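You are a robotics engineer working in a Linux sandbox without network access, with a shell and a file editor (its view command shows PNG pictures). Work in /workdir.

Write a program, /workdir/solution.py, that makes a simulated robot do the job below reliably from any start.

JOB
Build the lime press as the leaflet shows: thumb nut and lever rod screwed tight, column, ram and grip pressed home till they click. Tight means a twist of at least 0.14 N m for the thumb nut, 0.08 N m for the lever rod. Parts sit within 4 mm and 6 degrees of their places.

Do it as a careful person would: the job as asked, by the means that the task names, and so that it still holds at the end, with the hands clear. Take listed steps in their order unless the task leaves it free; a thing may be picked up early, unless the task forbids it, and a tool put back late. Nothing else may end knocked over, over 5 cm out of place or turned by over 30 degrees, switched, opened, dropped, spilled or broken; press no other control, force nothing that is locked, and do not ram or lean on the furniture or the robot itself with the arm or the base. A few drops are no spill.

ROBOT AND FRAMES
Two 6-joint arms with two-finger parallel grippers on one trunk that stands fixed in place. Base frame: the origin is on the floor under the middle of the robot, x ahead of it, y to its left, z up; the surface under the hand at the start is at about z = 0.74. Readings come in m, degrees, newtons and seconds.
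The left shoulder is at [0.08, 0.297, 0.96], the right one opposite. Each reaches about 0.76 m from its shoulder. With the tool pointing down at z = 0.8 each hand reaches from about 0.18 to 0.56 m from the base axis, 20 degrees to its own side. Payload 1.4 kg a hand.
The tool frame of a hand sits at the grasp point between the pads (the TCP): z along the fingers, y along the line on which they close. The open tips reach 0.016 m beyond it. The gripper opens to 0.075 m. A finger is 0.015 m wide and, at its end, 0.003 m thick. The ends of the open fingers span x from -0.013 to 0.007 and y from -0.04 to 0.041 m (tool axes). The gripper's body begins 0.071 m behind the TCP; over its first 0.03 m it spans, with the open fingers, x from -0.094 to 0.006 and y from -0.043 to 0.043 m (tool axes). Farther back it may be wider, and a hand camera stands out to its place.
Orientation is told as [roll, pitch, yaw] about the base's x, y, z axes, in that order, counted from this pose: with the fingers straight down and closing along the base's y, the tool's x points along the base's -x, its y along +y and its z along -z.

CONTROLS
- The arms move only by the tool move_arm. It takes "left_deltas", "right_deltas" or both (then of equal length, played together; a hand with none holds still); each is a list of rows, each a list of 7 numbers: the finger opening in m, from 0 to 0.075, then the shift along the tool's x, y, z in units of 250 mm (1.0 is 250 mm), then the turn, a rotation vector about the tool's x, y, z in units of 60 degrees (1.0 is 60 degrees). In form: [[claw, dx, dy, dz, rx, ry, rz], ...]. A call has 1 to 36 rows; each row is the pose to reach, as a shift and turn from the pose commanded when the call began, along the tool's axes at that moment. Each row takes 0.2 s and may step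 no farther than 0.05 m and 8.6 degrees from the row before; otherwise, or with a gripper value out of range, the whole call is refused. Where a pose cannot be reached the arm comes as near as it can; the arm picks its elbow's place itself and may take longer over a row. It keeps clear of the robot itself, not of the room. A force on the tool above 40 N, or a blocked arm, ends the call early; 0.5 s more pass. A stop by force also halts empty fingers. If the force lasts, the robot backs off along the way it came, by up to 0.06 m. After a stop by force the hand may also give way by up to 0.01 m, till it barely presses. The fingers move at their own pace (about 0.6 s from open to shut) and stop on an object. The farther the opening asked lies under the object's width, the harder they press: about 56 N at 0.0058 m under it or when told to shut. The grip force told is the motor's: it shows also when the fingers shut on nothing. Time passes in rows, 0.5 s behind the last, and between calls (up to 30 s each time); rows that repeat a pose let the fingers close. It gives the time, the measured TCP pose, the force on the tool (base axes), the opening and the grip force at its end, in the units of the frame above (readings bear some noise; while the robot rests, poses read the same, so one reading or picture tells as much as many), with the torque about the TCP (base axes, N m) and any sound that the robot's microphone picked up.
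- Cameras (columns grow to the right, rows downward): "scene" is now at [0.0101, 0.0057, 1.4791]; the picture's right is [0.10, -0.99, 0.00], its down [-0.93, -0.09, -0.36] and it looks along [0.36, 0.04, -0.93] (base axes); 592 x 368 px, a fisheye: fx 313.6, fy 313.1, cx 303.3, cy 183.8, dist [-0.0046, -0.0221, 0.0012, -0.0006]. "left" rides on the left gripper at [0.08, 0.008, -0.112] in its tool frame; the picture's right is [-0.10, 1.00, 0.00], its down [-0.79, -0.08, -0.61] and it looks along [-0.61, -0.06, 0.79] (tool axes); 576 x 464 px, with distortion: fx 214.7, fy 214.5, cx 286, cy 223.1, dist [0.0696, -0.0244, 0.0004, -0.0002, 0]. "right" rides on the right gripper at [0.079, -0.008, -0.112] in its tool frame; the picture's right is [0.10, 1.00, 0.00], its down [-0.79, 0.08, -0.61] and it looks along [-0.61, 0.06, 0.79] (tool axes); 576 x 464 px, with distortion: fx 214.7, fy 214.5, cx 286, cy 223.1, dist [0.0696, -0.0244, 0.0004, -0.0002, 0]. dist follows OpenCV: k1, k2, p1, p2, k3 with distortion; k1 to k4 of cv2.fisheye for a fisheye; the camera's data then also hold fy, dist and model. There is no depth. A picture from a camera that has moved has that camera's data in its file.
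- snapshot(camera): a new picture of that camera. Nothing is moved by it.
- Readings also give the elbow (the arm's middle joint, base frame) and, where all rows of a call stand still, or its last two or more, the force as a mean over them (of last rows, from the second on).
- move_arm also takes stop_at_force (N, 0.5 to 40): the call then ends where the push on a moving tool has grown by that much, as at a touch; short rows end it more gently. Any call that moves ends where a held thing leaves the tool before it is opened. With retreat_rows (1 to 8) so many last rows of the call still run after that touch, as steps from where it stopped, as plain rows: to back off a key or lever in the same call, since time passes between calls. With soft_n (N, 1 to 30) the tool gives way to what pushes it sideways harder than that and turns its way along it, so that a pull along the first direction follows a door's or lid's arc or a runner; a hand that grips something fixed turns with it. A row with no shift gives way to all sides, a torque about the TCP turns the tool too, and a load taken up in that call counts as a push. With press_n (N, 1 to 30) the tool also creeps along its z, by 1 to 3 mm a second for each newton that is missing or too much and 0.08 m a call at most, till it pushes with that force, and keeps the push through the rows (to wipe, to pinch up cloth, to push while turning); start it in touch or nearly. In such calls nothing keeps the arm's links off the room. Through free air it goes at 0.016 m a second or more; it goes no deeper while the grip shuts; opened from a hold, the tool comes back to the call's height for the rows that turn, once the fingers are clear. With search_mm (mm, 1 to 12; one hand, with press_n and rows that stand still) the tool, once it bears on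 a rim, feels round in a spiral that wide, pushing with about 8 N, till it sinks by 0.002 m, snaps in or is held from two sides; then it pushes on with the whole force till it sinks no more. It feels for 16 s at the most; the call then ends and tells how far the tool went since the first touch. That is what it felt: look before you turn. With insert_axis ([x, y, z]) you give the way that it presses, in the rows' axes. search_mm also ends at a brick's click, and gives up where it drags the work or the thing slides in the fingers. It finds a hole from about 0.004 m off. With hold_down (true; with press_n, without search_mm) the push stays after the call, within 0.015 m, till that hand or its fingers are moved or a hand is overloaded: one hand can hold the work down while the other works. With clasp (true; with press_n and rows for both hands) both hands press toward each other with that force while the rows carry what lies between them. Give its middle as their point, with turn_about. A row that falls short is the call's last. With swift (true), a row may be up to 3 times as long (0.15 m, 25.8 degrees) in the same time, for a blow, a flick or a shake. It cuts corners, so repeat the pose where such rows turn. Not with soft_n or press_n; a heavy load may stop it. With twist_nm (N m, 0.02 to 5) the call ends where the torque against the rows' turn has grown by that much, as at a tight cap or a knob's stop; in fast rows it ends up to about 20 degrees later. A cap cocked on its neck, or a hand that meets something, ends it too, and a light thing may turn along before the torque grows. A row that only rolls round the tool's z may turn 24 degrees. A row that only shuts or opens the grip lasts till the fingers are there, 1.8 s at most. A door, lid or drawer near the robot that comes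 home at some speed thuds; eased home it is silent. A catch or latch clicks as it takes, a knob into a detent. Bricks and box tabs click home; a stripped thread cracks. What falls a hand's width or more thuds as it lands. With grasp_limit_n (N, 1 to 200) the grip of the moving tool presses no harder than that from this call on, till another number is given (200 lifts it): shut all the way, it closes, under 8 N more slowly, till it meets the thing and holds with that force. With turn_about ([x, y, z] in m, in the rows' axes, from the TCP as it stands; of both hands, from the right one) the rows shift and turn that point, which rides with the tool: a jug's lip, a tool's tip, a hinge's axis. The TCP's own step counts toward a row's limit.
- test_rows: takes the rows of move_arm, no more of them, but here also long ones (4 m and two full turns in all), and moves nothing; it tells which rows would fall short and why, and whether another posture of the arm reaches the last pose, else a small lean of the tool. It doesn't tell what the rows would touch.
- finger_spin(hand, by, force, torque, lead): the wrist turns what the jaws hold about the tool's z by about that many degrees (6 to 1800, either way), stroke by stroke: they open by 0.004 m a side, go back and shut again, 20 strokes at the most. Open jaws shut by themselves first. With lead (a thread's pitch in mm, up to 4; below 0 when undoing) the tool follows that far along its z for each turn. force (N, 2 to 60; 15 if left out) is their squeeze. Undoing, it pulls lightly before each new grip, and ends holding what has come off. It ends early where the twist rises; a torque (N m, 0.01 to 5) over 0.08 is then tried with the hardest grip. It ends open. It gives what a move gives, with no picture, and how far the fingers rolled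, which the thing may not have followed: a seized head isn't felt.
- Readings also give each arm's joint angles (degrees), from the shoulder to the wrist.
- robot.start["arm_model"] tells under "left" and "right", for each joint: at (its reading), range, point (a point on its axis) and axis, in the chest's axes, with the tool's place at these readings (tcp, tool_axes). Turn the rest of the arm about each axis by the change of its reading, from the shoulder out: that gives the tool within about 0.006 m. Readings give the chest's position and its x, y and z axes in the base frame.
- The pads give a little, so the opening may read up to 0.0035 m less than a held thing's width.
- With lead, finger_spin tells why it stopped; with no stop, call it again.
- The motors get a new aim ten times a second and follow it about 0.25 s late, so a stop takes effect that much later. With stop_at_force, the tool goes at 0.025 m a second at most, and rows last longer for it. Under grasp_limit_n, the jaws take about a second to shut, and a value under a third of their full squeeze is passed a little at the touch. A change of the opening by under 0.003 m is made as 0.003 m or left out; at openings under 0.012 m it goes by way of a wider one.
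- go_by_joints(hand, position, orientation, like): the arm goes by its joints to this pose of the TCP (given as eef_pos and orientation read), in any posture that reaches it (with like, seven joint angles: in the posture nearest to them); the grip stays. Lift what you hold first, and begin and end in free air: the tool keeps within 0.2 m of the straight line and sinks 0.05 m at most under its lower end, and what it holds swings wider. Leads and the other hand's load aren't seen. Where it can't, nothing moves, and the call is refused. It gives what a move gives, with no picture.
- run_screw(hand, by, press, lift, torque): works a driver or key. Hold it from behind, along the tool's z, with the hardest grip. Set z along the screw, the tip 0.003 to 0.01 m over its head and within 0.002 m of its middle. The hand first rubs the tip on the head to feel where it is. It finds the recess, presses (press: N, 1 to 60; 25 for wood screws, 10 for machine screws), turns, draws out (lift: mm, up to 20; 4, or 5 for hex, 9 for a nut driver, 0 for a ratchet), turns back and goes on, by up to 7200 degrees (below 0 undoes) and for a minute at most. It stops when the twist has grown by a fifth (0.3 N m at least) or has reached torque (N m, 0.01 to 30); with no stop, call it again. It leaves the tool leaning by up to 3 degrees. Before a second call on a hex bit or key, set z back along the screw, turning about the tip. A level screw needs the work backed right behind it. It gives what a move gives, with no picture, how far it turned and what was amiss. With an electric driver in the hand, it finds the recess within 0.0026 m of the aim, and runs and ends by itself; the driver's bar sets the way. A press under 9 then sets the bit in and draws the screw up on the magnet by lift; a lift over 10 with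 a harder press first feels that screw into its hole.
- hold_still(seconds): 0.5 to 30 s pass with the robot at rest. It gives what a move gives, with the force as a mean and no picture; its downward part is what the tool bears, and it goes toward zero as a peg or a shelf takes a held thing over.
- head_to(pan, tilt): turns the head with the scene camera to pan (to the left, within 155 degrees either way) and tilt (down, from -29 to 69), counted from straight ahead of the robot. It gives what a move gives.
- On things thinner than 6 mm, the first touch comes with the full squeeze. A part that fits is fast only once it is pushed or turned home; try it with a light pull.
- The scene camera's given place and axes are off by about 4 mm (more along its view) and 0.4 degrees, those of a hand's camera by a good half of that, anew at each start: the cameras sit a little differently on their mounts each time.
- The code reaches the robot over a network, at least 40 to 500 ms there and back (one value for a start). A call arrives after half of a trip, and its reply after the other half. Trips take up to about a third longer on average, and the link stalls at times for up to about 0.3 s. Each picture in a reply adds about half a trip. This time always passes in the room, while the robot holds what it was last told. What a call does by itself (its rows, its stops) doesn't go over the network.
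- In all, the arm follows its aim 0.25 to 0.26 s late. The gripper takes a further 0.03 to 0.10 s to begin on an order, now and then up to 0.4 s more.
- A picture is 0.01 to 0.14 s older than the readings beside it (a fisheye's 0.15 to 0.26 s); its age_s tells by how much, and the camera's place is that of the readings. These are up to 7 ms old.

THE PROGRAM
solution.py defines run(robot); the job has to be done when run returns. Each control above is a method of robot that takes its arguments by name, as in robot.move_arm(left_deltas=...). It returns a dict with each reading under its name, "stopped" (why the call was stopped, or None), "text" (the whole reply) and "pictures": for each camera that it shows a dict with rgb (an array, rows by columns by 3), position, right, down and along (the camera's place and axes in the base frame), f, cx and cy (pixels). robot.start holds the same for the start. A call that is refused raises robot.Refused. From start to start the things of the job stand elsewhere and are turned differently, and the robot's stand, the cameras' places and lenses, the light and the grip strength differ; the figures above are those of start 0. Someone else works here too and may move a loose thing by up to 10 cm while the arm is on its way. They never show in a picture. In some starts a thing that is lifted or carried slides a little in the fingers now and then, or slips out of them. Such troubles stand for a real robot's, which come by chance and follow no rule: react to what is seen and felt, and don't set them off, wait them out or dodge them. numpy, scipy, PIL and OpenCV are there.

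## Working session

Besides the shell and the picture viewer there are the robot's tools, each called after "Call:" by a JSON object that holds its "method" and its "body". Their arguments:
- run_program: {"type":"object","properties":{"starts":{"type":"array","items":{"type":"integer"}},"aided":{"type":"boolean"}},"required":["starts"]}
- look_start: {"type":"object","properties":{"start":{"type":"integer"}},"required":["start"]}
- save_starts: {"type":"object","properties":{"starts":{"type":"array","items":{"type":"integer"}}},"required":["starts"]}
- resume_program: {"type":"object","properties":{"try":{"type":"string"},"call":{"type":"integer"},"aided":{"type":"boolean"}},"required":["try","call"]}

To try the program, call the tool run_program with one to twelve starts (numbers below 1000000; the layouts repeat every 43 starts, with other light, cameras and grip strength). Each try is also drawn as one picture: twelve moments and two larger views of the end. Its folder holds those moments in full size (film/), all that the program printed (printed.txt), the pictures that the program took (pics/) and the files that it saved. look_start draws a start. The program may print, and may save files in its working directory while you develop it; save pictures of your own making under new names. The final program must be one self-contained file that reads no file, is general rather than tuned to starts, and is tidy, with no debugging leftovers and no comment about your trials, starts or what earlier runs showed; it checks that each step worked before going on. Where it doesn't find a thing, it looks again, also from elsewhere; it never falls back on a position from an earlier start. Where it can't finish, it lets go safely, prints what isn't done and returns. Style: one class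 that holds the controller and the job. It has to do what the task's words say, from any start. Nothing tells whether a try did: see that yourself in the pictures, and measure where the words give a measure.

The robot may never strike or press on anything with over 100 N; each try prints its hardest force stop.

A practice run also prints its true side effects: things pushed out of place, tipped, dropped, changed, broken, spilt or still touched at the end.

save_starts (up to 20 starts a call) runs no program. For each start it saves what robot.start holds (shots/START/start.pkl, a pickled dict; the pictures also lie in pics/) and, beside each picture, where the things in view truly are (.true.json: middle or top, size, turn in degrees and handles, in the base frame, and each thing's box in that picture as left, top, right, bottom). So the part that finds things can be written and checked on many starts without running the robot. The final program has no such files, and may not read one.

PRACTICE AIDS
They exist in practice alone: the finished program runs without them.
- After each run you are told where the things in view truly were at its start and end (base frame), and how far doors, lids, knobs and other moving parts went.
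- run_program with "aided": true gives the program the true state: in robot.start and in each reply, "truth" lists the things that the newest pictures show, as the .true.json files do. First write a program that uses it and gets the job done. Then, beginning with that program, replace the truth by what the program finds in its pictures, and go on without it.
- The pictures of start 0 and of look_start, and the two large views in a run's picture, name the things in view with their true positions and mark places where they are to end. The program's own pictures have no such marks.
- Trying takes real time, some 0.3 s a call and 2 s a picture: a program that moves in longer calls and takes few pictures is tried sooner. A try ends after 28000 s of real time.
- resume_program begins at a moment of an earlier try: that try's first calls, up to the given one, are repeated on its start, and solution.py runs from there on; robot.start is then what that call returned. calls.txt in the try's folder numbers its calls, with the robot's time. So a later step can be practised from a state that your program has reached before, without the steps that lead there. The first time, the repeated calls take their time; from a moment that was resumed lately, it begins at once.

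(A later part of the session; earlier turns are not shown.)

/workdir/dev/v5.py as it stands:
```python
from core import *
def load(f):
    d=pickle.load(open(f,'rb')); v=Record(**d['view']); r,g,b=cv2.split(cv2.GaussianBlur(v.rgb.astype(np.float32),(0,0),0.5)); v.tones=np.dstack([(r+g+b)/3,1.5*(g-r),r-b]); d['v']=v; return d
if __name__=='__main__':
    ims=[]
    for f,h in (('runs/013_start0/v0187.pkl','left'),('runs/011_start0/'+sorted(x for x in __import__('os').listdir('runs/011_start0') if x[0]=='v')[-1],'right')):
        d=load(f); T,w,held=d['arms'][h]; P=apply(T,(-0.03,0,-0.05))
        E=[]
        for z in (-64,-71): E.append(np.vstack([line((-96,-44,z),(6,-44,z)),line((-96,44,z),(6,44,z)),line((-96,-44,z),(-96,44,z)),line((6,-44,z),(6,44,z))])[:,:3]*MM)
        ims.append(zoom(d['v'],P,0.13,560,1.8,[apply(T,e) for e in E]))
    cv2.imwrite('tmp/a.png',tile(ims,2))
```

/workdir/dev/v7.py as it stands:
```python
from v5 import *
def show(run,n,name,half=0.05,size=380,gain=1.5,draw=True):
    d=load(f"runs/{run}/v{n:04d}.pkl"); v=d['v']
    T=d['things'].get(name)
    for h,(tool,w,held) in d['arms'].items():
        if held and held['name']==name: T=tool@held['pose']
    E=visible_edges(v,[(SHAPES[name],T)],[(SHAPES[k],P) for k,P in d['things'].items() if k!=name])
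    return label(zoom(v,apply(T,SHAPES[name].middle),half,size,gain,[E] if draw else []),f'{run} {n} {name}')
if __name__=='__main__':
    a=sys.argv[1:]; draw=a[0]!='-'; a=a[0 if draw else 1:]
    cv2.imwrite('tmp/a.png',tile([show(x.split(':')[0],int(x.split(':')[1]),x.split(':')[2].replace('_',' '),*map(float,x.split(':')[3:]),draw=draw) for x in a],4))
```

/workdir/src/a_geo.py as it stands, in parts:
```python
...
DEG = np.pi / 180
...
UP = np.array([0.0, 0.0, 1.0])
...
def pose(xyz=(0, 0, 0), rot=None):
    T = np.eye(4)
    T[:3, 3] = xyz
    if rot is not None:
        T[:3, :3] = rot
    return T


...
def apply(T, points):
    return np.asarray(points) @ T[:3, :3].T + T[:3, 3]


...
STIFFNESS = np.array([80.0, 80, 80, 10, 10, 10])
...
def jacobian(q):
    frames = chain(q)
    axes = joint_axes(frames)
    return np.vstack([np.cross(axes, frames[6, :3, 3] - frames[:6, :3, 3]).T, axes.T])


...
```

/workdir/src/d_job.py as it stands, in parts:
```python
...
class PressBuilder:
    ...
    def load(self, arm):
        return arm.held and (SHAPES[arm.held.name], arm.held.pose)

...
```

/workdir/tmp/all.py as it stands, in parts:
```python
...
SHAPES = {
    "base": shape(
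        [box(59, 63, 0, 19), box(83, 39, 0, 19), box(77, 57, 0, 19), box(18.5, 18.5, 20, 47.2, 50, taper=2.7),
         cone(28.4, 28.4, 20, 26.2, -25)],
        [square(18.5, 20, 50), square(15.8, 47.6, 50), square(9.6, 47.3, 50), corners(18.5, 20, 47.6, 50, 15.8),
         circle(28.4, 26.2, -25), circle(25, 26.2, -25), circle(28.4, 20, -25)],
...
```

```bash
cd /workdir
for k in 0 1 2 3 5 8; do echo "#### $k"; grep -E "HOLD|>> .*(reach|left the)|seated|trouble [0-9]+ the" runs/024_start$k/log.txt | grep -v "^==" | cut -c1-230 | head -16; done
```

```text
#### 0
   seated column True [-0.4 -0.0 -1.4 0.2 0.2 -0.4] true [0.0 0.0 -0.0] yaw 0 tilt 0 P63/240 co56/307 P52/474 co59/207
   HOLD 89 cup slid [14.7 0.1 26.8 -0.1 -0.9 0.0] error [1.0 0.3 0.5] 2 cu24/109 cu27/127 cu26/127 cu51/158 cu51/158
   seated cup True [-1.8 -0.0 0.1 0.2 0.0 0.2] true [-1.0 0.0 0.0] yaw 135 tilt 0 P66/317 cu73/128 P51/270 cu44/126
   HOLD 124 ring arm slid [0.0 -0.0 0.0 0.0 0.0 0.0] error [0.5 1.7 3.8] 2 ri51/347 ri50/346 ri50/346 ri50/346 ri27/357
   HOLD 129 ring arm slid [0.0 -0.0 0.0 0.0 0.0 0.0] error [-0.2 2.0 3.9] 2 ri48/347 ri49/346 ri49/346 ri49/346 ri23/358
   seated ring arm True [0.4 -0.4 0.5 0.0 -0.8 -0.3] true [0.0 0.0 -1.0] yaw 0 tilt 1 P47/271 ri56/366 P72/37 ri67/111
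   seated funnel True [0.2 -0.5 -0.5 0.1 -1.7 -0.1] true [0.0 0.0 0.0] yaw 75 tilt 1 P61/367 fu61/138 P52/351 fu49/146
   HOLD 189 strainer slid [12.1 0.9 23.1 -0.1 1.5 -0.2] error [-1.3 1.5 -26.3] 2 st40/138 st40/138 st40/138 st36/141 st51/145
   HOLD 195 strainer slid [0.7 -1.4 6.9 1.8 -0.3 -0.4] error [4.5 -0.6 -34.6] 2 st38/166 st46/145 st47/145 st36/156 st43/85
   seated strainer False [-1.4 -0.8 -10.8 -0.2 0.7 -1.1] true [1.0 -1.0 2.2] yaw 103 tilt 59 P49/397 st47/153 P58/360 st56/20
!!! trouble 200 the strainer does not sit in its place
   HOLD 210 strainer slid [-0.0 0.0 -0.0 0.0 0.0 0.0] error [0.5 -0.3 -13.5] 39 st38/132 st31/141 st30/176 st13/120 st31/150
   HOLD 212 strainer slid [-0.0 0.0 -0.0 0.0 0.0 0.0] error [1.0 -0.6 -13.7] 37 st43/132 st31/150 st31/177 st18/115 st37/120
   HOLD 217 strainer slid [-0.0 0.0 -0.0 0.0 0.0 0.0] error [0.0 0.2 -13.4] 37 st44/132 st32/146 st31/166 st29/143 st0/0
   HOLD 227 strainer slid [-0.0 -0.0 0.0 0.0 0.0 0.0] error [-1.3 0.3 -15.1] 43 st49/128 st47/123 st38/155 st52/93 st0/0
   seated strainer False [-0.5 -0.7 -12.0 -0.9 -0.5 -0.1] true [-2.0 0.0 2.2] yaw 90 tilt 28 P57/376 st50/137 P50/373 st41/89
#### 1
   seated column True [0.1 -0.0 -0.3 -0.1 0.1 0.1] true [0.0 0.0 -0.0] yaw 0 tilt 0 P65/151 co61/297 P53/457 co52/263
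   HOLD 96 cup slid [-0.0 -0.0 -0.0 0.0 0.0 0.0] error [5.0 -2.9 -1.5] 1 cu60/110 cu60/111 cu60/111 cu36/126 cu28/130
   HOLD 100 cup slid [-0.0 -0.0 -0.0 0.0 0.0 0.0] error [4.3 -2.4 -2.2] 0 cu63/111 cu63/111 cu63/111 cu32/121 cu34/100
   seated cup True [-0.7 -0.2 0.0 0.1 0.1 -0.9] true [-1.0 0.0 0.0] yaw 18 tilt 0 P62/496 cu63/126 P62/288 cu71/126
   HOLD 131 ring arm slid [0.0 0.0 0.0 0.0 0.0 0.0] error [-0.3 1.5 3.9] 4 ri52/266 ri53/269 ri53/267 ri27/300 ri28/293
   HOLD 135 ring arm slid [0.0 0.0 0.0 0.0 0.0 0.0] error [0.1 0.9 4.1] 4 ri52/267 ri52/269 ri53/268 ri26/306 ri28/293
   seated ring arm True [-0.1 0.4 1.2 0.1 -0.9 -0.1] true [0.0 0.0 -1.0] yaw 0 tilt 1 P62/217 ri52/346 P58/110 ri56/333
!!! trouble 193 the funnel does not slide down
!!! trouble 236 the funnel does not slide down
!!! trouble 279 the funnel does not slide down
!!! trouble 314 the funnel does not slide down
   HOLD 328 funnel slid [0.0 0.0 0.0 0.0 0.0 0.0] error [0.9 -0.8 5.8] 1 fu67/105 fu70/106 fu44/139 fu45/155 fu48/102
   HOLD 334 funnel slid [0.0 -0.0 0.0 0.0 0.0 0.0] error [0.1 0.7 4.4] 1 fu62/110 fu62/110 fu35/119 fu37/138 fu45/109
   seated funnel True [0.0 1.0 -0.8 -0.9 0.1 -0.1] true [0.0 1.0 0.0] yaw 74 tilt 1 P56/353 fu56/138 P55/345 fu52/169
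   HOLD 363 strainer slid [15.7 0.9 19.9 -0.3 -3.3 -0.1] error [-1.7 0.9 -24.4] 1 st49/139 st49/140 st49/143 st48/114 st54/145
   HOLD 373 strainer slid [7.6 -1.2 25.1 1.3 -9.3 -0.6] error [9.0 3.9 -50.8] 5 st32/170 st55/145 st42/117 st57/53 st62/24
#### 2
   seated column True [0.2 -0.1 -1.1 0.3 -0.2 -0.0] true [0.0 0.0 -0.0] yaw 0 tilt 0 P58/227 co63/255 P58/479 co63/229
   seated cup True [-0.8 -0.3 -0.6 0.0 0.6 0.1] true [-1.0 0.0 0.0] yaw 203 tilt 0 P61/258 cu64/128 P54/277 cu47/159
   >> 125 ['stopped in row 7 (left hand): the held thing left the tool; the commanded pose is now the measured one']
!!! trouble 126 the left arm fell short: stopped in row 7 (left hand): the held thing left the tool; the commanded pose is now the measured one
   seated ring arm True [-1.1 0.1 -0.3 0.2 -0.3 0.5] true [0.0 0.0 0.0] yaw 0 tilt 0 P62/146 ri52/334 P62/148 ri53/300
   HOLD 183 funnel slid [0.0 0.0 0.0 0.0 0.0 0.0] error [-2.3 -0.7 5.2] 0 fu53/143 fu53/143 fu53/143 fu31/152 fu35/165
   HOLD 187 funnel slid [0.0 0.0 0.0 0.0 0.0 0.0] error [-1.9 -1.0 4.7] 0 fu54/143 fu57/144 fu57/143 fu28/148 fu35/138
   seated funnel True [-0.2 -0.9 -1.0 -0.0 -0.3 0.3] true [0.0 -1.0 0.0] yaw 90 tilt 1 P47/386 fu59/137 P48/338 fu46/150
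   HOLD 231 strainer slid [10.6 -0.2 16.0 0.1 -4.0 -0.0] error [-2.6 -1.2 -19.0] 2 st41/109 st42/108 st44/134 st70/53 st0/0
   seated strainer False [-2.2 -0.4 -19.7 0.4 -1.1 0.5] true [-1.0 0.0 -0.8] yaw -25 tilt 1 P46/429 st71/48 P53/382 st42/54
!!! trouble 236 the strainer does not sit in its place
!!! trouble 252 the fingers missed the strainer
!!! trouble 263 the fingers missed the strainer
!!! trouble 269 the strainer is not where it was
#### 3
   seated column True [-0.2 -0.1 -0.6 -0.0 0.0 -0.2] true [0.0 0.0 -0.0] yaw 0 tilt 0 P62/96 co58/233 P64/492 co56/302
   >> 87 ["right hand out of reach, approached as far as the arm can: row 2 (row 2: the arm would meet the robot's body; short by 0.012 m and 1.0 degrees)"]
!!! trouble 88 the right arm fell short: a pose was out of reach
   seated cup True [-0.9 -0.2 -0.4 -0.0 0.4 0.3] true [-1.0 0.0 0.0] yaw 115 tilt 0 P59/250 cu60/126 P60/282 cu52/146
   HOLD 143 ring arm slid [0.0 -0.0 0.0 0.0 0.0 0.0] error [-1.2 4.5 0.3] 1 ri56/343 ri58/345 ri58/346 ri58/346 ri18/372
   HOLD 159 ring arm slid [0.0 0.0 0.0 0.0 0.0 0.0] error [-0.1 4.2 0.9] 1 ri46/257 ri45/259 ri45/256 ri18/287 ri20/294
   seated ring arm True [-0.9 0.4 0.5 0.2 -0.5 -0.3] true [0.0 1.0 0.0] yaw 0 tilt 1 P55/171 ri45/285 P60/142 ri62/145
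!!! trouble 231 the funnel does not slide down
!!! trouble 272 the funnel does not slide down
!!! trouble 306 the funnel does not slide down
!!! trouble 344 the funnel does not slide down
!!! trouble 381 the funnel does not slide down
!!! trouble 419 the funnel does not slide down
#### 5
   seated column True [0.2 -0.1 -1.3 0.1 -0.1 -0.3] true [0.0 0.0 -0.0] yaw 0 tilt 0 P58/130 co63/242 P62/481 co66/214
   seated cup True [-0.5 0.7 -0.5 0.1 0.2 0.0] true [-1.0 1.0 0.0] yaw 243 tilt 0 P70/253 cu70/128 P51/462 cu50/141
   seated ring arm True [-0.1 -0.1 0.2 0.2 -1.1 -0.1] true [0.0 0.0 -1.0] yaw 0 tilt 1 P60/140 ri56/305 P60/133 ri64/259
!!! trouble 201 the funnel does not slide down
   seated funnel True [0.4 -0.2 -0.1 0.6 -1.4 1.0] true [0.0 0.0 0.0] yaw 91 tilt 1 P50/379 fu55/137 P55/338 fu56/144
   HOLD 258 strainer slid [14.8 0.8 24.6 -0.2 2.7 -0.0] error [-2.5 0.2 -23.1] 6 st52/113 st37/132 st55/114 st41/137 st61/66
   seated strainer False [-5.7 -0.3 -22.7 0.2 8.5 0.8] true [-1.0 -1.0 -0.8] yaw 256 tilt 1 P48/412 st39/84 P53/377 st31/59
!!! trouble 263 the strainer does not sit in its place
!!! trouble 269 the strainer is not where it was
!!! trouble 296 the strainer is nowhere to be seen
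!!! trouble 323 the strainer is nowhere to be seen
!!! trouble 350 the strainer is nowhere to be seen
!!! trouble 377 the strainer is nowhere to be seen
#### 8
!!! trouble 52 the holder is not where it was
   seated column True [0.1 -0.2 0.2 0.2 -0.2 0.1] true [0.0 0.0 -0.0] yaw 0 tilt 0 P0/0 co55/192 P60/480 co54/257
   seated cup True [-0.9 0.4 0.1 0.2 0.4 -0.2] true [-1.0 1.0 0.0] yaw 221 tilt 0 P57/283 cu61/127 P59/267 cu50/128
   seated ring arm True [0.2 -0.3 0.5 0.1 -0.7 -0.1] true [-0.0 1.0 0.0] yaw 0 tilt 1 P51/118 ri48/274 P53/116 ri55/343
   >> 202 ["right hand out of reach, approached as far as the arm can: row 1 (row 1: the arm can't take that pose from this posture; short by 0.0 m and 3.0 degrees)"]
!!! trouble 203 the right arm fell short: a pose was out of reach
   >> 220 ["right hand out of reach, approached as far as the arm can: row 1 (row 1: the arm can't take that pose from this posture; short by 0.0 m and 3.0 degrees)"]
!!! trouble 221 the right arm fell short: a pose was out of reach
   seated funnel True [0.8 -1.2 -0.7 -1.2 -0.2 1.2] true [0.0 0.0 0.0] yaw -59 tilt 1 P43/348 fu51/137 P47/485 fu47/160
   HOLD 261 strainer slid [16.0 -1.7 31.5 1.6 -2.4 -0.5] error [-0.5 -2.5 -35.3] 1 st41/138 st42/138 st43/138 st31/119 st48/145
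   HOLD 265 strainer slid [13.5 0.0 20.4 -0.1 -0.3 0.1] error [-6.2 -1.0 -60.3] 2 st17/164 st22/135 st46/137 st48/136 st37/100
   HOLD 279 strainer slid [5.7 -0.7 24.6 0.8 -3.4 -0.3] error [2.2 -1.2 -86.9] 5 st37/112 st45/91 st42/71 st46/61 st46/59
   seated strainer False [-4.3 -0.5 -36.1 -0.8 -0.4 0.3] true [0.0 0.0 1.2] yaw 180 tilt 16 P44/442 st59/57 P50/368 st27/141
!!! trouble 284 the strainer does not sit in its place
!!! trouble 291 the strainer is not where it was
!!! trouble 312 the strainer is not where it was
```

```bash
cd /workdir; export OMP_NUM_THREADS=1 OPENBLAS_NUM_THREADS=1; sed -n 8,22p runs/024_start0/log.txt | cut -c1-200; ls runs/024_start0/v*.pkl | xargs -n1 basename | tr '\n' ' '; python3 dev/v7.py 024_start0:89:cup:0.07 024_start0:189:strainer 024_start1:363:strainer 024_start8:261:strainer
```

```text
== state columnin 68 t 184.4
   lowered 69 [-3.4 -0.5 1.3 -0.2 0.7 0.1] F [2.2, 1.1, 2.9] w 0.0177 [0.0 0.0 1.0] yaw 0 tilt 0
   press 9 72 [-4.8 -1.0 -0.1 -0.4 0.8 -0.0] F [1.6, 0.4, 10.2] w 0.0175
   >> 73 ['heard: snap']
   press 14 73 [-5.1 -0.7 -2.0 -0.3 0.8 -0.0] F [2.8, 1.5, 16.2] w 0.0175
   press 0 74 [-2.9 0.4 0.3 -0.1 0.4 0.0] F [3.2, 1.0, 2.3] w 0.0175
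   seated column True [-0.4 -0.0 -1.4 0.2 0.2 -0.4] true [0.0 0.0 -0.0] yaw 0 tilt 0 P63/240 co56/307 P52/474 co59/207
== state column 78 t 197.7
--- cup  right (0, 35, 0) score 5.7 stop None cpu 0.3 t 197.7
   part 82 cup error [-0.5 -0.6 -0.0] -> [0.6 -0.5 -0.0] cup~0.52
   HOLD 89 cup slid [14.7 0.1 26.8 -0.1 -0.9 0.0] error [1.0 0.3 0.5] 2 cu24/109 cu27/127 cu26/127 cu51/158 cu51/158
   load 98  est [-3.5 -2.6 14.2 -0.5 1.1 0.1] true [-2.0 -2.0 14.0] yaw 135 tilt 2 P63/472 cu58/157 P51/298 cu57/127
   probe 103 [-2.3 -0.4 1.7 -0.2 0.3 0.1] F [-1.9, -1.1, 1.5] w 0.0513
   stir 104 [-2.8 -0.4 -0.2 -0.5 0.9 0.1] F [-2.6, -2.8, 2.2] w 0.0513
   load 106 touch est [-2.4 -0.2 0.2 -0.3 0.6 0.2] true [-1.0 0.0 0.0] yaw 135 tilt 0 P62/451 cu62/114 P52/270 cu42/114
v0009.pkl v0011.pkl v0013.pkl v0016.pkl v0018.pkl v0020.pkl v0022.pkl v0024.pkl v0027.pkl v0029.pkl v0031.pkl v0033.pkl v0035.pkl v0038.pkl v0040.pkl v0042.pkl v0044.pkl v0050.pkl v0052.pkl v0055.pkl v0056.pkl v0070.pkl v0077.pkl v0078.pkl v0082.pkl v0089.pkl v0091.pkl v0094.pkl v0097.pkl v0098.pkl v0105.pkl v0106.pkl v0107.pkl v0110.pkl v0111.pkl v0114.pkl v0121.pkl v0124.pkl v0128.pkl v0129.pkl v0141.pkl v0144.pkl v0145.pkl v0149.pkl v0154.pkl v0156.pkl v0159.pkl v0160.pkl v0166.pkl v0167.pkl v0171.pkl v0174.pkl v0175.pkl v0178.pkl v0183.pkl v0185.pkl v0188.pkl v0189.pkl v0194.pkl v0195.pkl v0196.pkl v0199.pkl v0200.pkl v0203.pkl v0210.pkl v0212.pkl v0216.pkl v0217.pkl v0226.pkl v0227.pkl v0228.pkl v0231.pkl v0232.pkl v0236.pkl v0245.pkl v0255.pkl v0264.pkl v0271.pkl 
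```

View /workdir/tmp/a.png

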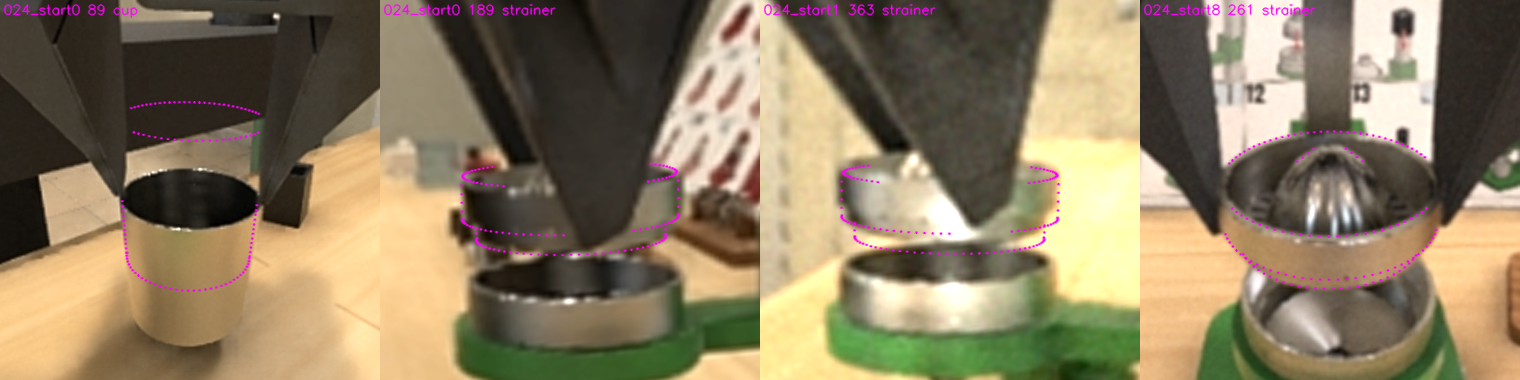

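```bash
cd /workdir; export OMP_NUM_THREADS=1 OPENBLAS_NUM_THREADS=1; cat > dev/tr.py <<'E'
from core import *
def trace(run): return pickle.load(open(f'runs/{run}/trace.pkl','rb'))
if __name__=='__main__':
    run,a,b=sys.argv[1],int(sys.argv[2]),int(sys.argv[3])
    T={int(l.split()[0]):l.split()[1] for l in open(f'runs/{run}/calls.txt') if l.split()[0].isdigit()}
    np.set_printoptions(precision=1)
    for t in trace(run):
        if a<=t['n']<=b: print(t['n'],T.get(t['n']),t['side'][0],t['who'][:8].ljust(8),'tcp',t['tool'][:3,3]*1e3,'lag',(t['aim']-t['q'])/DEG,'F',t['F'],'w %.1f g %.0f'%(t['w']*1e3,t['grip']),t['held'] and t['held'][0])
E
python3 dev/tr.py 024_start0 82 96; python3 dev/tr.py 024_start2 112 130;  grep -n "ring arm" runs/024_start2/log.txt | cut -c1-220 | head
```

```text
83 218.7 r slide    tcp [270.3  55.4 831.6] lag [-0.4  0.6  0.4 -0.4  0.4 -0.1] F [0.3, 0.5, 1.8] w 70.6 g 0 None
84 220.8 r slide    tcp [270.8  57.  788.6] lag [-0.4  0.7  0.3 -0.1 -0.5  0.1] F [0.7, 1.5, 0.7] w 70.6 g 0 None
85 221.9 r grasp    tcp [269.6  54.7 785. ] lag [-0.4  0.9  0.3 -0.2  0.3  0. ] F [0.5, -0.3, 1.4] w 70.6 g 0 None
86 222.9 r grasp    tcp [269.2  53.8 782.4] lag [-0.4  0.9  0.  -0.   0.3 -0. ] F [0.3, 1.6, 0.7] w 70.6 g 0 None
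87 225.3 r grasp    tcp [268.   52.4 780.1] lag [-0.4  0.6  0.  -0.2  0.3 -0.1] F [-2.2, -0.7, 2.3] w 51.6 g 22 None
88 228.0 r slide    tcp [268.5  52.8 828.8] lag [-0.4 -1.6 -0.3  0.3  0.2 -0.6] F [0.2, 0.6, -3.3] w 51.3 g 22 cup
90 230.6 r slide    tcp [268.4  51.9 861.6] lag [-0.3 -1.1 -1.2  1.1  0.3 -0.5] F [-0.2, 0.6, -2.3] w 51.3 g 22 cup
93 243.1 r travel   tcp [358.1 -73.1 859.2] lag [-0.5  0.4  0.2 -0.9  0.8  0.4] F [-0.3, -0.2, 1.3] w 51.3 g 22 cup
95 245.5 r slide    tcp [360.1 -74.1 844.6] lag [-0.4  0.4  0.2 -0.8  0.7  0.2] F [-0.7, 1.6, 1.6] w 51.3 g 22 cup
96 252.4 l travel   tcp [362.   41.2 845.7] lag [-0.5  0.7  0.1 -0.   0.8  0.3] F [-0.3, 0.7, 0.9] w 75.0 g 0 None
114 267.3 l release  tcp [415.  -64.  799.4] lag [ 0.1 -0.7  0.1  0.9  0.4  0.3] F [2.1, -3.6, -1.3] w 69.7 g 0 cup
115 269.3 l slide    tcp [419.7 -68.2 854.3] lag [ 0.2 -1.  -0.7  0.8 -0.4  0.1] F [0.5, -0.8, -1.6] w 69.7 g 0 None
118 277.6 r travel   tcp [ 200.2 -563.1 1049. ] lag [-0.2 -0.5 -0.2  0.1  0.6  0.4] F [2.3, -1.9, 1.0] w 74.5 g 0 None
119 285.1 l travel   tcp [302.  158.1 817.7] lag [ 0.2 -0.6  0.3 -0.2  0.4  0.5] F [0.9, 0.5, -1.4] w 41.6 g 0 None
121 286.5 l slide    tcp [298.1 159.2 803.5] lag [-0.4  0.7  0.1 -0.4 -0.4  0.3] F [0.4, 0.1, 0.3] w 41.6 g 0 None
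122 288.3 l slide    tcp [299.  158.1 760.3] lag [ 0.3  0.6  0.3 -0.3  0.3  0.2] F [0.2, 0.3, 1.4] w 41.6 g 0 None
123 289.1 l grasp    tcp [297.3 158.9 757.8] lag [ 0.2  0.2  0.2  0.4 -0.8  0.1] F [-0.7, 0.1, 2.8] w 41.6 g 0 None
124 291.2 l grasp    tcp [297.9 159.4 757.7] lag [ 0.2  0.3  0.1  0.6 -0.6  0.1] F [-0.6, -0.1, 2.1] w 21.2 g 35 None
126 294.7 l slide    tcp [303.8 159.3 816.1] lag [ 0.1  0.   0.   0.  -0.   0. ] F [-0.1, -0.6, -0.2] w 0.0 g 45 ring arm
127 295.8 l recover  tcp [303.8 159.3 816.1] lag [ 0.1  0.   0.   0.  -0.   0. ] F [0.3, 0.6, -0.1] w 0.0 g 45 ring arm
128 297.0 l recover  tcp [303.9 159.3 816.1] lag [ 0.1 -0.   0.  -0.  -0.   0. ] F [0.3, -0.2, -1.2] w 39.1 g 0 ring arm
129 302.4 l travel   tcp [ 199.4  561.  1045.2] lag [ 0.2 -0.6 -0.5  0.4 -0.4 -0.5] F [0.6, -0.5, -2.4] w 39.1 g 0 None
1:survey {'holder': '[0.2 -1.5 0.0]old', 'ring arm': '[-0.7 0.9 -0.0]', 'gear head': '[-0.3 2.4 -0.0]', 'sleeve': '[0.0 7.0 -0.1]', 'grip': '[0.2 -2.9 -0.4]', 'cup': '[-1.4 -0.3 0.0]', 'strainer': '[0.2 1.5 0.4]', 'dome'
27:--- ring arm  left (1, 45, 0) score 4.6 stop None cpu 0.1 t 269.3
28:   part 120 ring arm error [-0.7 0.9 -0.0] -> [-0.4 0.0 -0.0] ring arm~0.52
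32:   search ring arm 128 {'name': 'ring arm', 'centre': [0.298, 0.163, 0.757], 'size': [0.066, 0.124, 0.034], 'yaw': -179.0, 'tilt': 0, 'foot_top_z': [0.74, 0.774], 'n': 128}
34:   found [-0.5 0.4 0.0] tilt 0 {'name': 'ring arm', 'centre': [0.298, 0.163, 0.757], 'size': [0.066, 0.124, 0.034], 'yaw': -179.0, 'tilt': 0, 'foot_top_z': [0.74, 0.774], 'n': 138}
35:--- ring arm  left (1, 45, 0) score 4.1 stop None cpu 0.1 t 334.1
36:   part 141 ring arm error [-0.5 0.4 0.0] -> [0.0 -0.1 0.0] ring arm~0.53
40:== state ring armin 158 t 382.4
42:   seated ring arm True [-1.1 0.1 -0.3 0.2 -0.3 0.5] true [0.0 0.0 0.0] yaw 0 tilt 0 P62/146 ri52/334 P62/148 ri53/300
43:== state ring arm 166 t 391.5
```

```bash
cd /workdir; export OMP_NUM_THREADS=1 OPENBLAS_NUM_THREADS=1; for k in 1 3 5; do grep -A12 -m1 -- "--- funnel" runs/024_start$k/log.txt | cut -c1-220; done; grep -B3 -A3 "holder is not" runs/024_start8/log.txt | cut -c1-250
```

```text
--- funnel  left (0, 35, 0) score 4.1 stop None cpu 0.3 t 340.2
   part 151 funnel error [6.7 -3.5 -0.1] -> [0.1 1.3 -0.3] holder~0.35 holder~0.30 holder~0.24 fu49/172
   load 165  est [0.8 1.3 34.6 0.0 -0.7 -0.1] true [1.0 1.0 34.0] yaw 74 tilt 2 P58/478 fu54/145 ri54/194 P54/360 fu48/179 ri51/383
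   probe 170 [-0.3 3.0 4.8 1.0 -0.5 -0.1] F [-0.7, 0.3, 0.6] w 0.0557
   stir 171 [0.1 1.7 3.6 0.1 -0.8 0.2] F [1.6, -1.2, 0.2] w 0.0557
   load 173 touch est [0.3 1.3 3.3 -0.2 -0.6 0.3] true [0.0 1.0 3.0] yaw 75 tilt 2 P62/459 fu70/94 ri59/227 P57/366 fu54/117 ri50/316
== state funnelin 173 t 394.6
   stir 178 [-0.6 1.8 3.2 -0.1 -0.6 -0.1] F [0.3, -1.5, 3.1] w 0.0557
   load 180 touch est [-0.1 1.3 3.1 -0.3 -0.6 -0.1] true [0.0 1.0 3.0] yaw 74 tilt 2 P60/461 fu70/94 ri61/215 P54/367 fu58/117 ri52/308
   stir 184 [-0.6 1.6 3.3 -0.2 -0.6 -0.1] F [2.3, -2.3, 2.4] w 0.0557
   load 186 touch est [-0.2 1.3 3.1 -0.3 -0.5 -0.1] true [0.0 1.0 3.0] yaw 74 tilt 2 P61/461 fu70/94 ri62/226 P57/368 fu57/117 ri51/311
   stir 190 [-0.4 1.4 3.3 -0.0 -0.3 -0.0] F [3.5, -2.8, 2.2] w 0.0557
   load 192 touch est [-0.2 1.4 3.0 -0.1 -0.3 0.0] true [0.0 1.0 3.0] yaw 74 tilt 2 P61/459 fu71/94 ri60/226 P57/368 fu57/115 ri52/310
--- funnel  left (0, 25, 0) score 4.5 stop None cpu 0.3 t 401.8
   part 184 funnel error [2.5 -1.1 -0.0] -> [-1.8 0.4 -0.1] holder~0.38 holder~0.31 holder~0.20 fu39/166
   load 205  est [-4.1 -1.5 35.2 -0.5 1.1 -0.2] true [-3.0 -2.0 35.0] yaw 75 tilt 1 P52/458 fu58/138 ri50/218 P62/366 fu52/185 ri57/378
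   probe 208 [-1.4 0.7 4.8 0.3 -0.3 -0.2] F [-0.4, 0.7, -0.1] w 0.0572
   stir 209 [-0.8 0.7 3.8 -0.0 -0.1 -0.1] F [2.3, -1.9, 1.5] w 0.0572
   load 211 touch est [-1.2 0.7 3.4 -0.3 0.2 -0.1] true [0.0 1.0 4.0] yaw 75 tilt 2 P56/416 fu61/98 ri44/238 P62/366 fu52/115 ri59/305
== state funnelin 211 t 461.9
   stir 216 [-0.9 0.2 2.7 0.1 -0.2 0.2] F [-0.1, -2.2, 4.7] w 0.0572
   load 218 touch est [-1.0 0.3 3.3 -0.1 -0.2 0.2] true [0.0 0.0 4.0] yaw 75 tilt 2 P55/421 fu60/98 ri44/228 P63/365 fu51/114 ri60/304
   stir 222 [-0.7 0.4 3.3 0.4 -0.6 0.4] F [1.5, -1.5, 3.1] w 0.0572
   load 224 touch est [-0.9 0.5 3.4 0.3 -0.5 0.4] true [0.0 0.0 4.0] yaw 75 tilt 2 P55/421 fu61/98 ri44/226 P63/365 fu51/113 ri58/304
   stir 228 [-0.8 0.6 3.3 0.3 -0.3 0.4] F [2.0, -2.7, 3.4] w 0.0572
   load 230 touch est [-0.6 0.5 3.2 0.2 -0.3 0.4] true [0.0 0.0 4.0] yaw 75 tilt 2 P54/421 fu61/98 ri45/231 P63/365 fu50/113 ri57/305
--- funnel  right (0, 25, 0) score 4.5 stop None cpu 0.3 t 359.8
   part 163 funnel error [3.0 0.7 -0.0] -> [0.2 -0.3 -0.2] holder~0.43 fu49/168
   load 176  est [-1.8 0.4 35.5 0.0 -0.7 0.0] true [-1.0 1.0 36.0] yaw 90 tilt 2 P57/441 fu60/131 ri55/200 P62/341 fu57/182 ri60/386
   probe 180 [-1.5 0.0 3.2 -0.5 -0.6 -0.1] F [-2.8, -2.3, 1.2] w 0.0556
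   stir 181 [-1.2 -0.1 2.0 -0.0 -0.6 -0.4] F [-1.7, -2.5, 1.4] w 0.0556
   load 183 touch est [-0.7 0.3 1.7 0.4 -0.7 -0.3] true [0.0 0.0 3.0] yaw 90 tilt 2 P63/416 fu60/96 ri54/199 P63/343 fu65/118 ri57/297
== state funnelin 183 t 411.3
   stir 189 [-0.9 0.2 1.5 0.1 -0.9 -0.3] F [-2.6, -2.8, 5.4] w 0.0556
   load 191 touch est [-0.7 0.4 1.6 0.4 -0.8 -0.4] true [0.0 0.0 3.0] yaw 90 tilt 2 P63/412 fu65/96 ri54/194 P64/343 fu65/117 ri58/308
   stir 195 [-0.9 -0.0 2.0 -0.1 -0.7 -0.4] F [-3.0, -4.5, 4.3] w 0.0556
   load 197 touch est [-0.7 0.4 1.7 -0.0 -0.5 -0.4] true [0.0 0.0 3.0] yaw 90 tilt 2 P64/413 fu69/96 ri55/205 P64/343 fu63/118 ri56/312
!!! trouble 201 the funnel does not slide down
== state trouble 201 t 437.6
   part 48 column error [0.4 -1.0 -0.0] -> [9.3 -4.2 -0.0] holder~0.31 holder~0.27 holder~0.19 co34/214
--- column  right (1, 55, 0) score 5.0 stop None cpu 0.1 t 158.5
   part 52 column error [9.3 -4.2 -0.0] -> None holder~0.00
!!! trouble 52 the holder is not where it was
== state trouble 52 t 178.6
   search holder 52 {'name': 'parts holder', 'centre': [0.561, -0.136, 0.767], 'size': [0.216, 0.072, 0.054], 'yaw': -111.0, 'tilt': 0, 'foot_top_z': [0.74, 0.794], 'n': 52}
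== state search 52 t 178.6
```

```bash
cd /workdir; export OMP_NUM_THREADS=1 OPENBLAS_NUM_THREADS=1; python3 dev/v7.py - 024_start1:173:funnel:0.045 024_start3:211:funnel:0.045 024_start5:183:funnel:0.045 024_start1:172:funnel:0.045 024_start1:363:strainer:0.04 024_start8:261:strainer:0.04 024_start5:258:strainer:0.04 024_start2:231:strainer:0.04
```

```text
(no output)
```

View /workdir/tmp/a.png

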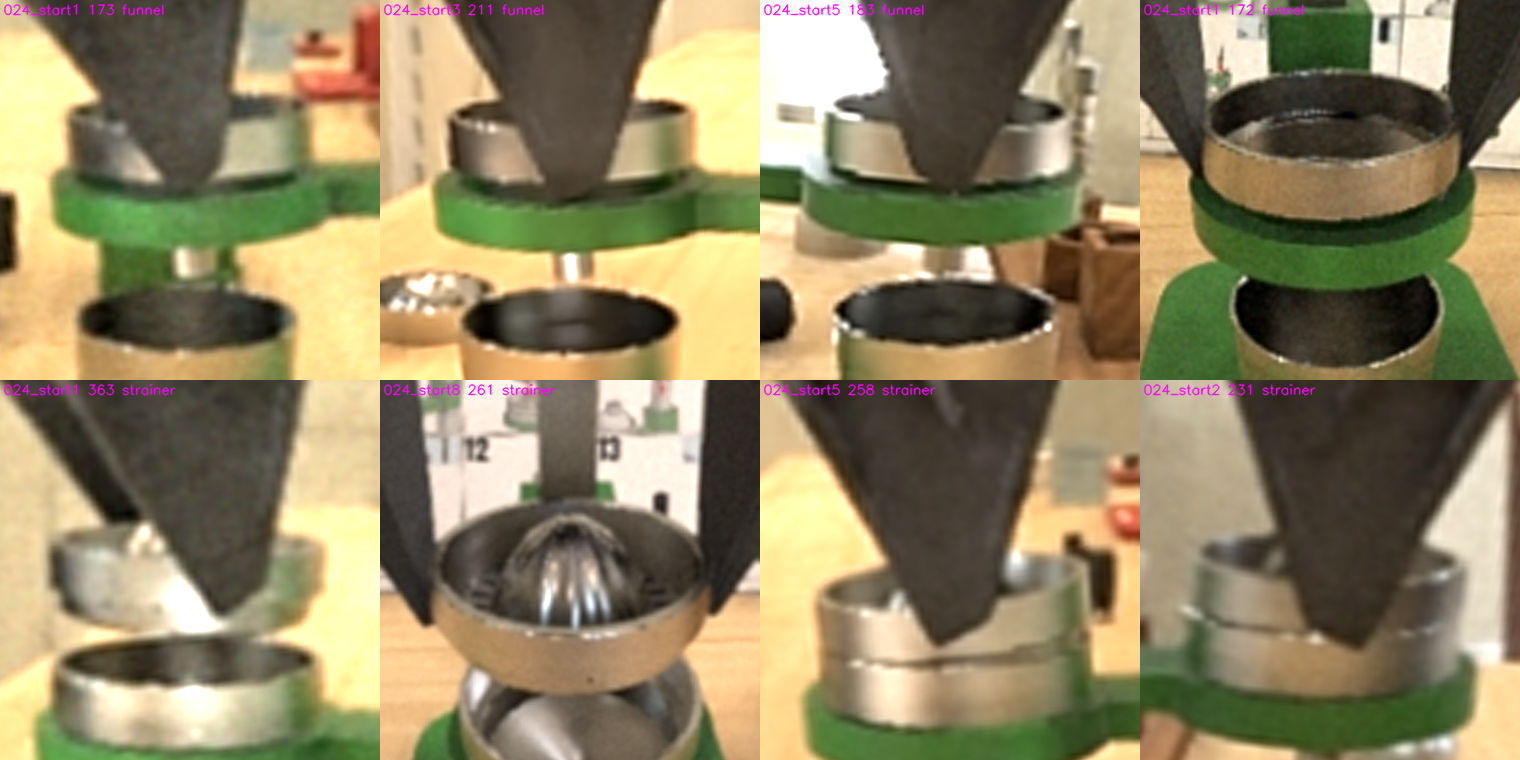

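```bash
cd /workdir; export OMP_NUM_THREADS=1 OPENBLAS_NUM_THREADS=1; python3 - <<'E'
import sys; sys.path.insert(0,'dev')
from tr import *
np.set_printoptions(precision=1)
for t in trace('024_start8'):
    if 198<=t['n']<=204: print(t['n'],t['who'],t['side'],t['q']/DEG,t['aim']/DEG,t['held'] and t['held'][0])
s=pickle.load(open('shots/0/start.pkl','rb')); print(s['arm_model']['left']['range'])
for t in trace('024_start3'):
    if 85<=t['n']<=89:
        q=t['q']; sh=pose((0.08,-0.297,0.96-0.0)); print(t['n'],t['who'],t['tool'][:3,3]*1e3,q/DEG)
# weights: regress the lag on the joint torque of a unit weight
import collections
rows=collections.defaultdict(list)
for k in (0,1,2,3,5,8):
    for t in trace(f'024_start{k}'):
        if t['who'] in('travel','slide') and np.abs(t['heading']).min()>0.5:
            n=t['held'][0] if t['held'] else '-'
            c=t['tool'][:3,:3]@(apply(t['held'][1],SHAPES[n].middle) if t['held'] else np.zeros(3))
            g=jacobian(t['q']).T@np.r_[UP,np.cross(c,UP)]/STIFFNESS
            rows[n].append((g[1:4],(t['aim']-t['q']-t['heading']*t['friction'])[1:4]))
for n,r in rows.items():
    g=np.array([x[0] for x in r]); y=np.array([x[1] for x in r]); w=np.median(y/g,0); print(n,len(r),'N per joint',w)
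E
```

```text
199 slide right [48.4 45.5 70.3 29.7 21.2 25.2] [48.7 45.3 71.1 29.5 21.3 24.8] funnel
200 slide right [48.4 45.6 70.2 29.7 21.2 25.2] [48.7 47.3 70.6 30.3 21.  24.8] funnel
203 release right [48.4 45.5 70.2 29.7 21.3 25.2] [48.5 45.4 70.4 29.5 21.3 25.2] funnel
204 recover right [48.4 45.6 70.1 29.7 21.3 25.2] [48.5 45.4 70.4 29.5 21.3 25.2] funnel
[[-148.0, 173.0], [-88.0, 118.0], [0.0, 0.0], [2.0, 175.0], [-88.0, 88.0], [2.0, 178.0], [-118.0, 118.0]]
86 slide [232.5  87.8 827.2] [ 64.1  23.7 115.6   7.5 -14.1 -20.6]
88 slide [233.3  85.2 818.4] [ 63.9  24.9 116.1   6.6 -14.  -20.8]
- 472 N per joint [-0.2  0.6  0. ]
column 30 N per joint [1.5 3.  1.8]
cup 25 N per joint [1.  1.6 0.9]
ring arm 58 N per joint [0.7 2.2 1. ]
funnel 227 N per joint [-5.7 -1.5 -1.9]
strainer 24 N per joint [0.6 1.7 1.5]
```

```bash
cd /workdir; export OMP_NUM_THREADS=1 OPENBLAS_NUM_THREADS=1; python3 dev/tr.py 024_start8 196 242; grep -A22 -m1 -- "--- funnel" runs/024_start8/log.txt | cut -c1-200
```

```text
196 492.6 r stir     tcp [467.6  83.2 866.9] lag [ 0.4  1.3 -0.1  1.8 -0.6  0.3] F [-2.9, -4.9, 0.4] w 55.6 g 21 funnel
199 494.7 r slide    tcp [468.6  83.2 868.1] lag [ 0.3 -0.2  0.9 -0.2  0.1 -0.5] F [3.1, 3.1, 4.0] w 55.6 g 21 funnel
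200 495.8 r slide    tcp [468.5  83.3 867. ] lag [ 0.3  1.7  0.3  0.6 -0.2 -0.5] F [-1.9, -2.0, 3.4] w 55.6 g 20 funnel
203 498.5 r release  tcp [469.   83.4 868.4] lag [ 0.1 -0.1  0.2 -0.2  0.1 -0. ] F [-1.0, 0.1, -0.6] w 73.8 g 0 funnel
204 500.6 r recover  tcp [469.1  83.5 868.5] lag [ 0.1 -0.1  0.2 -0.2  0.1 -0. ] F [-1.1, -0.6, -0.3] w 55.6 g 21 funnel
205 502.5 r slide    tcp [468.1  81.8 910.9] lag [-0.3 -1.1 -0.8  0.3 -0.  -0.4] F [-1.8, -1.9, -3.2] w 55.6 g 22 funnel
206 504.4 r travel   tcp [466.9  82.6 917.8] lag [-0.4  0.4 -0.3 -0.2 -0.3 -0.3] F [-4.1, -3.7, -1.8] w 55.6 g 21 funnel
208 506.6 r slide    tcp [468.8  83.6 900.9] lag [ 0.3  0.4  0.1 -0.4  0.4  0.2] F [0.8, 1.4, 1.1] w 55.6 g 21 funnel
209 509.5 l travel   tcp [386.1 230.4 942.4] lag [-0.5 -0.7  0.8 -0.9 -0.6 -0.4] F [2.5, 2.6, 0.6] w 74.9 g 0 None
212 512.2 r slide    tcp [468.9  83.7 888. ] lag [-0.5  0.5  0.7 -1.  -0.4 -0.6] F [-2.0, -0.5, 0.2] w 55.6 g 21 funnel
213 513.5 r slide    tcp [470.2  82.9 884.3] lag [-0.3  0.4  0.6 -0.9  0.5 -0.3] F [0.7, 1.1, 1.3] w 55.6 g 21 funnel
214 514.6 r probe    tcp [469.6  82.9 882.9] lag [-0.3  0.6  0.2 -0.6 -0.1 -0.2] F [0.0, -0.2, 1.3] w 55.6 g 21 funnel
215 516.3 r probe    tcp [468.8  81.5 871.3] lag [-0.3  0.4 -0.1 -0.2  0.  -0.2] F [-0.4, -1.5, -0.2] w 55.6 g 21 funnel
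216 522.6 r stir     tcp [468.   82.8 867. ] lag [ 0.2  1.1  0.1  1.7 -0.8  0. ] F [-3.0, -4.2, 0.6] w 55.6 g 21 funnel
221 526.8 r release  tcp [469.   83.1 869.3] lag [0.1 0.  0.  0.  0.1 0. ] F [0.7, -0.6, 1.0] w 73.5 g 0 funnel
222 528.9 r recover  tcp [469.   83.1 869.3] lag [0.1 0.  0.  0.  0.1 0. ] F [0.6, 0.4, -0.7] w 55.6 g 21 funnel
223 530.8 r slide    tcp [469.   81.2 911. ] lag [-0.3 -0.8 -1.4  0.8  0.1 -0.2] F [-0.4, -0.8, -2.7] w 55.6 g 21 funnel
224 532.7 r travel   tcp [469.1  81.6 918. ] lag [ 0.5 -1.1 -0.8  0.2  0.7  0.4] F [0.2, 0.7, -1.0] w 55.6 g 21 funnel
226 534.7 r slide    tcp [469.1  84.3 905.4] lag [ 0.3  0.6  0.2 -0.5 -0.3 -0.4] F [-0.9, -2.0, 1.0] w 55.6 g 22 funnel
227 537.6 l travel   tcp [425.5 249.8 939. ] lag [ 0.3  1.  -1.3  1.4  0.6  0.9] F [-2.2, -1.7, -0.1] w 74.9 g 0 None
230 540.6 r slide    tcp [469.7  82.3 887.4] lag [-0.5  0.4  1.1 -1.3 -0.4 -0.5] F [-0.4, 0.8, 1.0] w 55.6 g 21 funnel
231 541.9 r slide    tcp [469.   80.5 880.5] lag [-0.3 -1.2  0.3 -1.  -0.2 -0.4] F [2.1, 3.9, -0.6] w 55.6 g 21 funnel
232 542.8 r probe    tcp [469.5  81.1 881. ] lag [-0.3 -1.3  0.3 -1.2 -0.2 -0.4] F [2.6, 2.3, -0.8] w 55.6 g 21 funnel
233 543.7 r probe    tcp [469.6  81.  881.1] lag [-0.3 -1.5  0.3 -1.3 -0.2 -0.4] F [0.3, 1.3, -1.4] w 55.6 g 21 funnel
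234 544.7 r probe    tcp [471.9  83.5 886.6] lag [-0.3 -0.8 -0.5  0.2 -0.1 -0.2] F [-1.4, -0.8, -1.8] w 55.6 g 21 funnel
235 545.6 r probe    tcp [469.5  80.3 884.4] lag [-0.3  0.4 -0.4  0.3 -0.2 -0.2] F [-1.5, -2.5, 0.4] w 55.6 g 21 funnel
236 546.5 r probe    tcp [469.2  80.7 884.3] lag [-0.3  0.6 -0.4 -0.7 -0.1 -0.2] F [-3.5, -2.9, 0.3] w 55.6 g 21 funnel
237 547.4 r probe    tcp [469.1  80.4 882.3] lag [-0.3  0.6 -0.5 -0.9 -0.2 -0.2] F [-2.2, -2.4, -1.1] w 55.6 g 21 funnel
238 548.3 r probe    tcp [470.6  82.  882.9] lag [-0.2  0.4 -0.2 -0.9 -0.2 -0.2] F [1.0, 1.4, 0.2] w 55.6 g 21 funnel
239 549.1 r probe    tcp [470.3  82.  882.4] lag [-0.2  0.5 -0.4  0.1 -0.1 -0.1] F [-4.6, -5.9, -1.4] w 55.6 g 21 funnel
240 550.0 r probe    tcp [470.   79.9 882. ] lag [-0.2  0.5 -0.4 -0.2  0.1 -0.1] F [-2.8, -2.1, -0.2] w 55.6 g 21 funnel
241 551.7 r probe    tcp [470.2  80.9 880.7] lag [-0.3  1.  -0.3  0.   0.2 -0.2] F [-0.1, 0.2, 1.9] w 55.6 g 21 funnel
242 558.0 r stir     tcp [468.2  81.5 871.4] lag [ 0.5  0.5 -0.3  1.1 -0.7  0.2] F [-1.5, -5.0, -1.1] w 55.6 g 21 funnel
--- funnel  right (0, 35, 0) score 4.1 stop None cpu 0.2 t 443.4
   part 181 funnel error [6.1 -4.4 -0.0] -> [-1.0 -1.2 0.9] holder~0.33 holder~0.26 fu47/121
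   load 192  est [-2.3 -1.0 32.5 0.3 1.3 -0.1] true [-1.0 0.0 33.0] yaw -60 tilt 1 P56/253 fu56/151 ri52/198 P52/351 fu46/181 ri50/376
   probe 195 [-0.7 -1.8 4.5 -0.9 -0.5 -0.1] F [0.4, 0.1, -0.6] w 0.0556
   stir 196 [-1.8 -0.4 1.0 0.1 -0.2 -0.4] F [-2.9, -4.9, 0.4] w 0.0556
   load 198 touch est [-1.0 -0.2 0.9 0.4 0.3 -0.4] true [-1.0 0.0 2.0] yaw -60 tilt 1 P58/254 fu70/100 ri54/175 P52/348 fu51/118 ri43/280
== state funnelin 198 t 492.6
   lowered 200 [-0.2 -0.3 0.8 0.0 -0.9 -0.2] F [-1.9, -2.0, 3.4] w 0.0556 [0.0 0.0 2.0] yaw -60 tilt 2
   >> 202 ["right hand out of reach, approached as far as the arm can: row 1 (row 1: the arm can't take that pose from this posture; short by 0.0 m and 3.0 degrees)"]
!!! trouble 203 the right arm fell short: a pose was out of reach
== state trouble 203 t 498.5
   load 211  est [0.2 0.2 33.2 0.3 -0.5 -0.5] true [1.0 1.0 33.0] yaw -60 tilt 1 P54/258 fu57/157 ri51/215 P51/351 fu47/176 ri47/369
   probe 215 [-1.0 -2.7 3.2 -0.5 0.2 0.8] F [-0.4, -1.5, -0.2] w 0.0556
   stir 216 [-1.6 -1.3 -1.1 -0.3 -0.1 0.2] F [-3.0, -4.2, 0.6] w 0.0556
   load 218 touch est [-1.7 -1.0 -0.3 -0.2 0.1 0.3] true [0.0 0.0 0.0] yaw -60 tilt 1 P56/259 fu63/111 ri54/161 P51/345 fu40/149 ri45/306
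== state funnelin 218 t 522.6
   lowered 218 [-1.7 -1.0 -0.3 -0.2 0.1 0.3] F [-3.0, -4.2, 0.6] w 0.0556 [0.0 0.0 0.0] yaw -60 tilt 1
   >> 220 ["right hand out of reach, approached as far as the arm can: row 1 (row 1: the arm can't take that pose from this posture; short by 0.0 m and 3.0 degrees)"]
!!! trouble 221 the right arm fell short: a pose was out of reach
== state trouble 221 t 526.8
   load 229  est [1.2 0.8 38.0 0.3 -1.3 -0.5] true [2.0 2.0 38.0] yaw -60 tilt 2 P54/488 fu53/156 ri48/249 P50/343 fu41/189 ri49/365
   probe 241 [1.0 -2.9 12.3 0.1 -0.7 1.1] F [-0.1, 0.2, 1.9] w 0.0556
   stir 242 [-2.1 -2.6 2.8 -0.3 0.6 1.0] F [-1.5, -5.0, -1.1] w 0.0556
```

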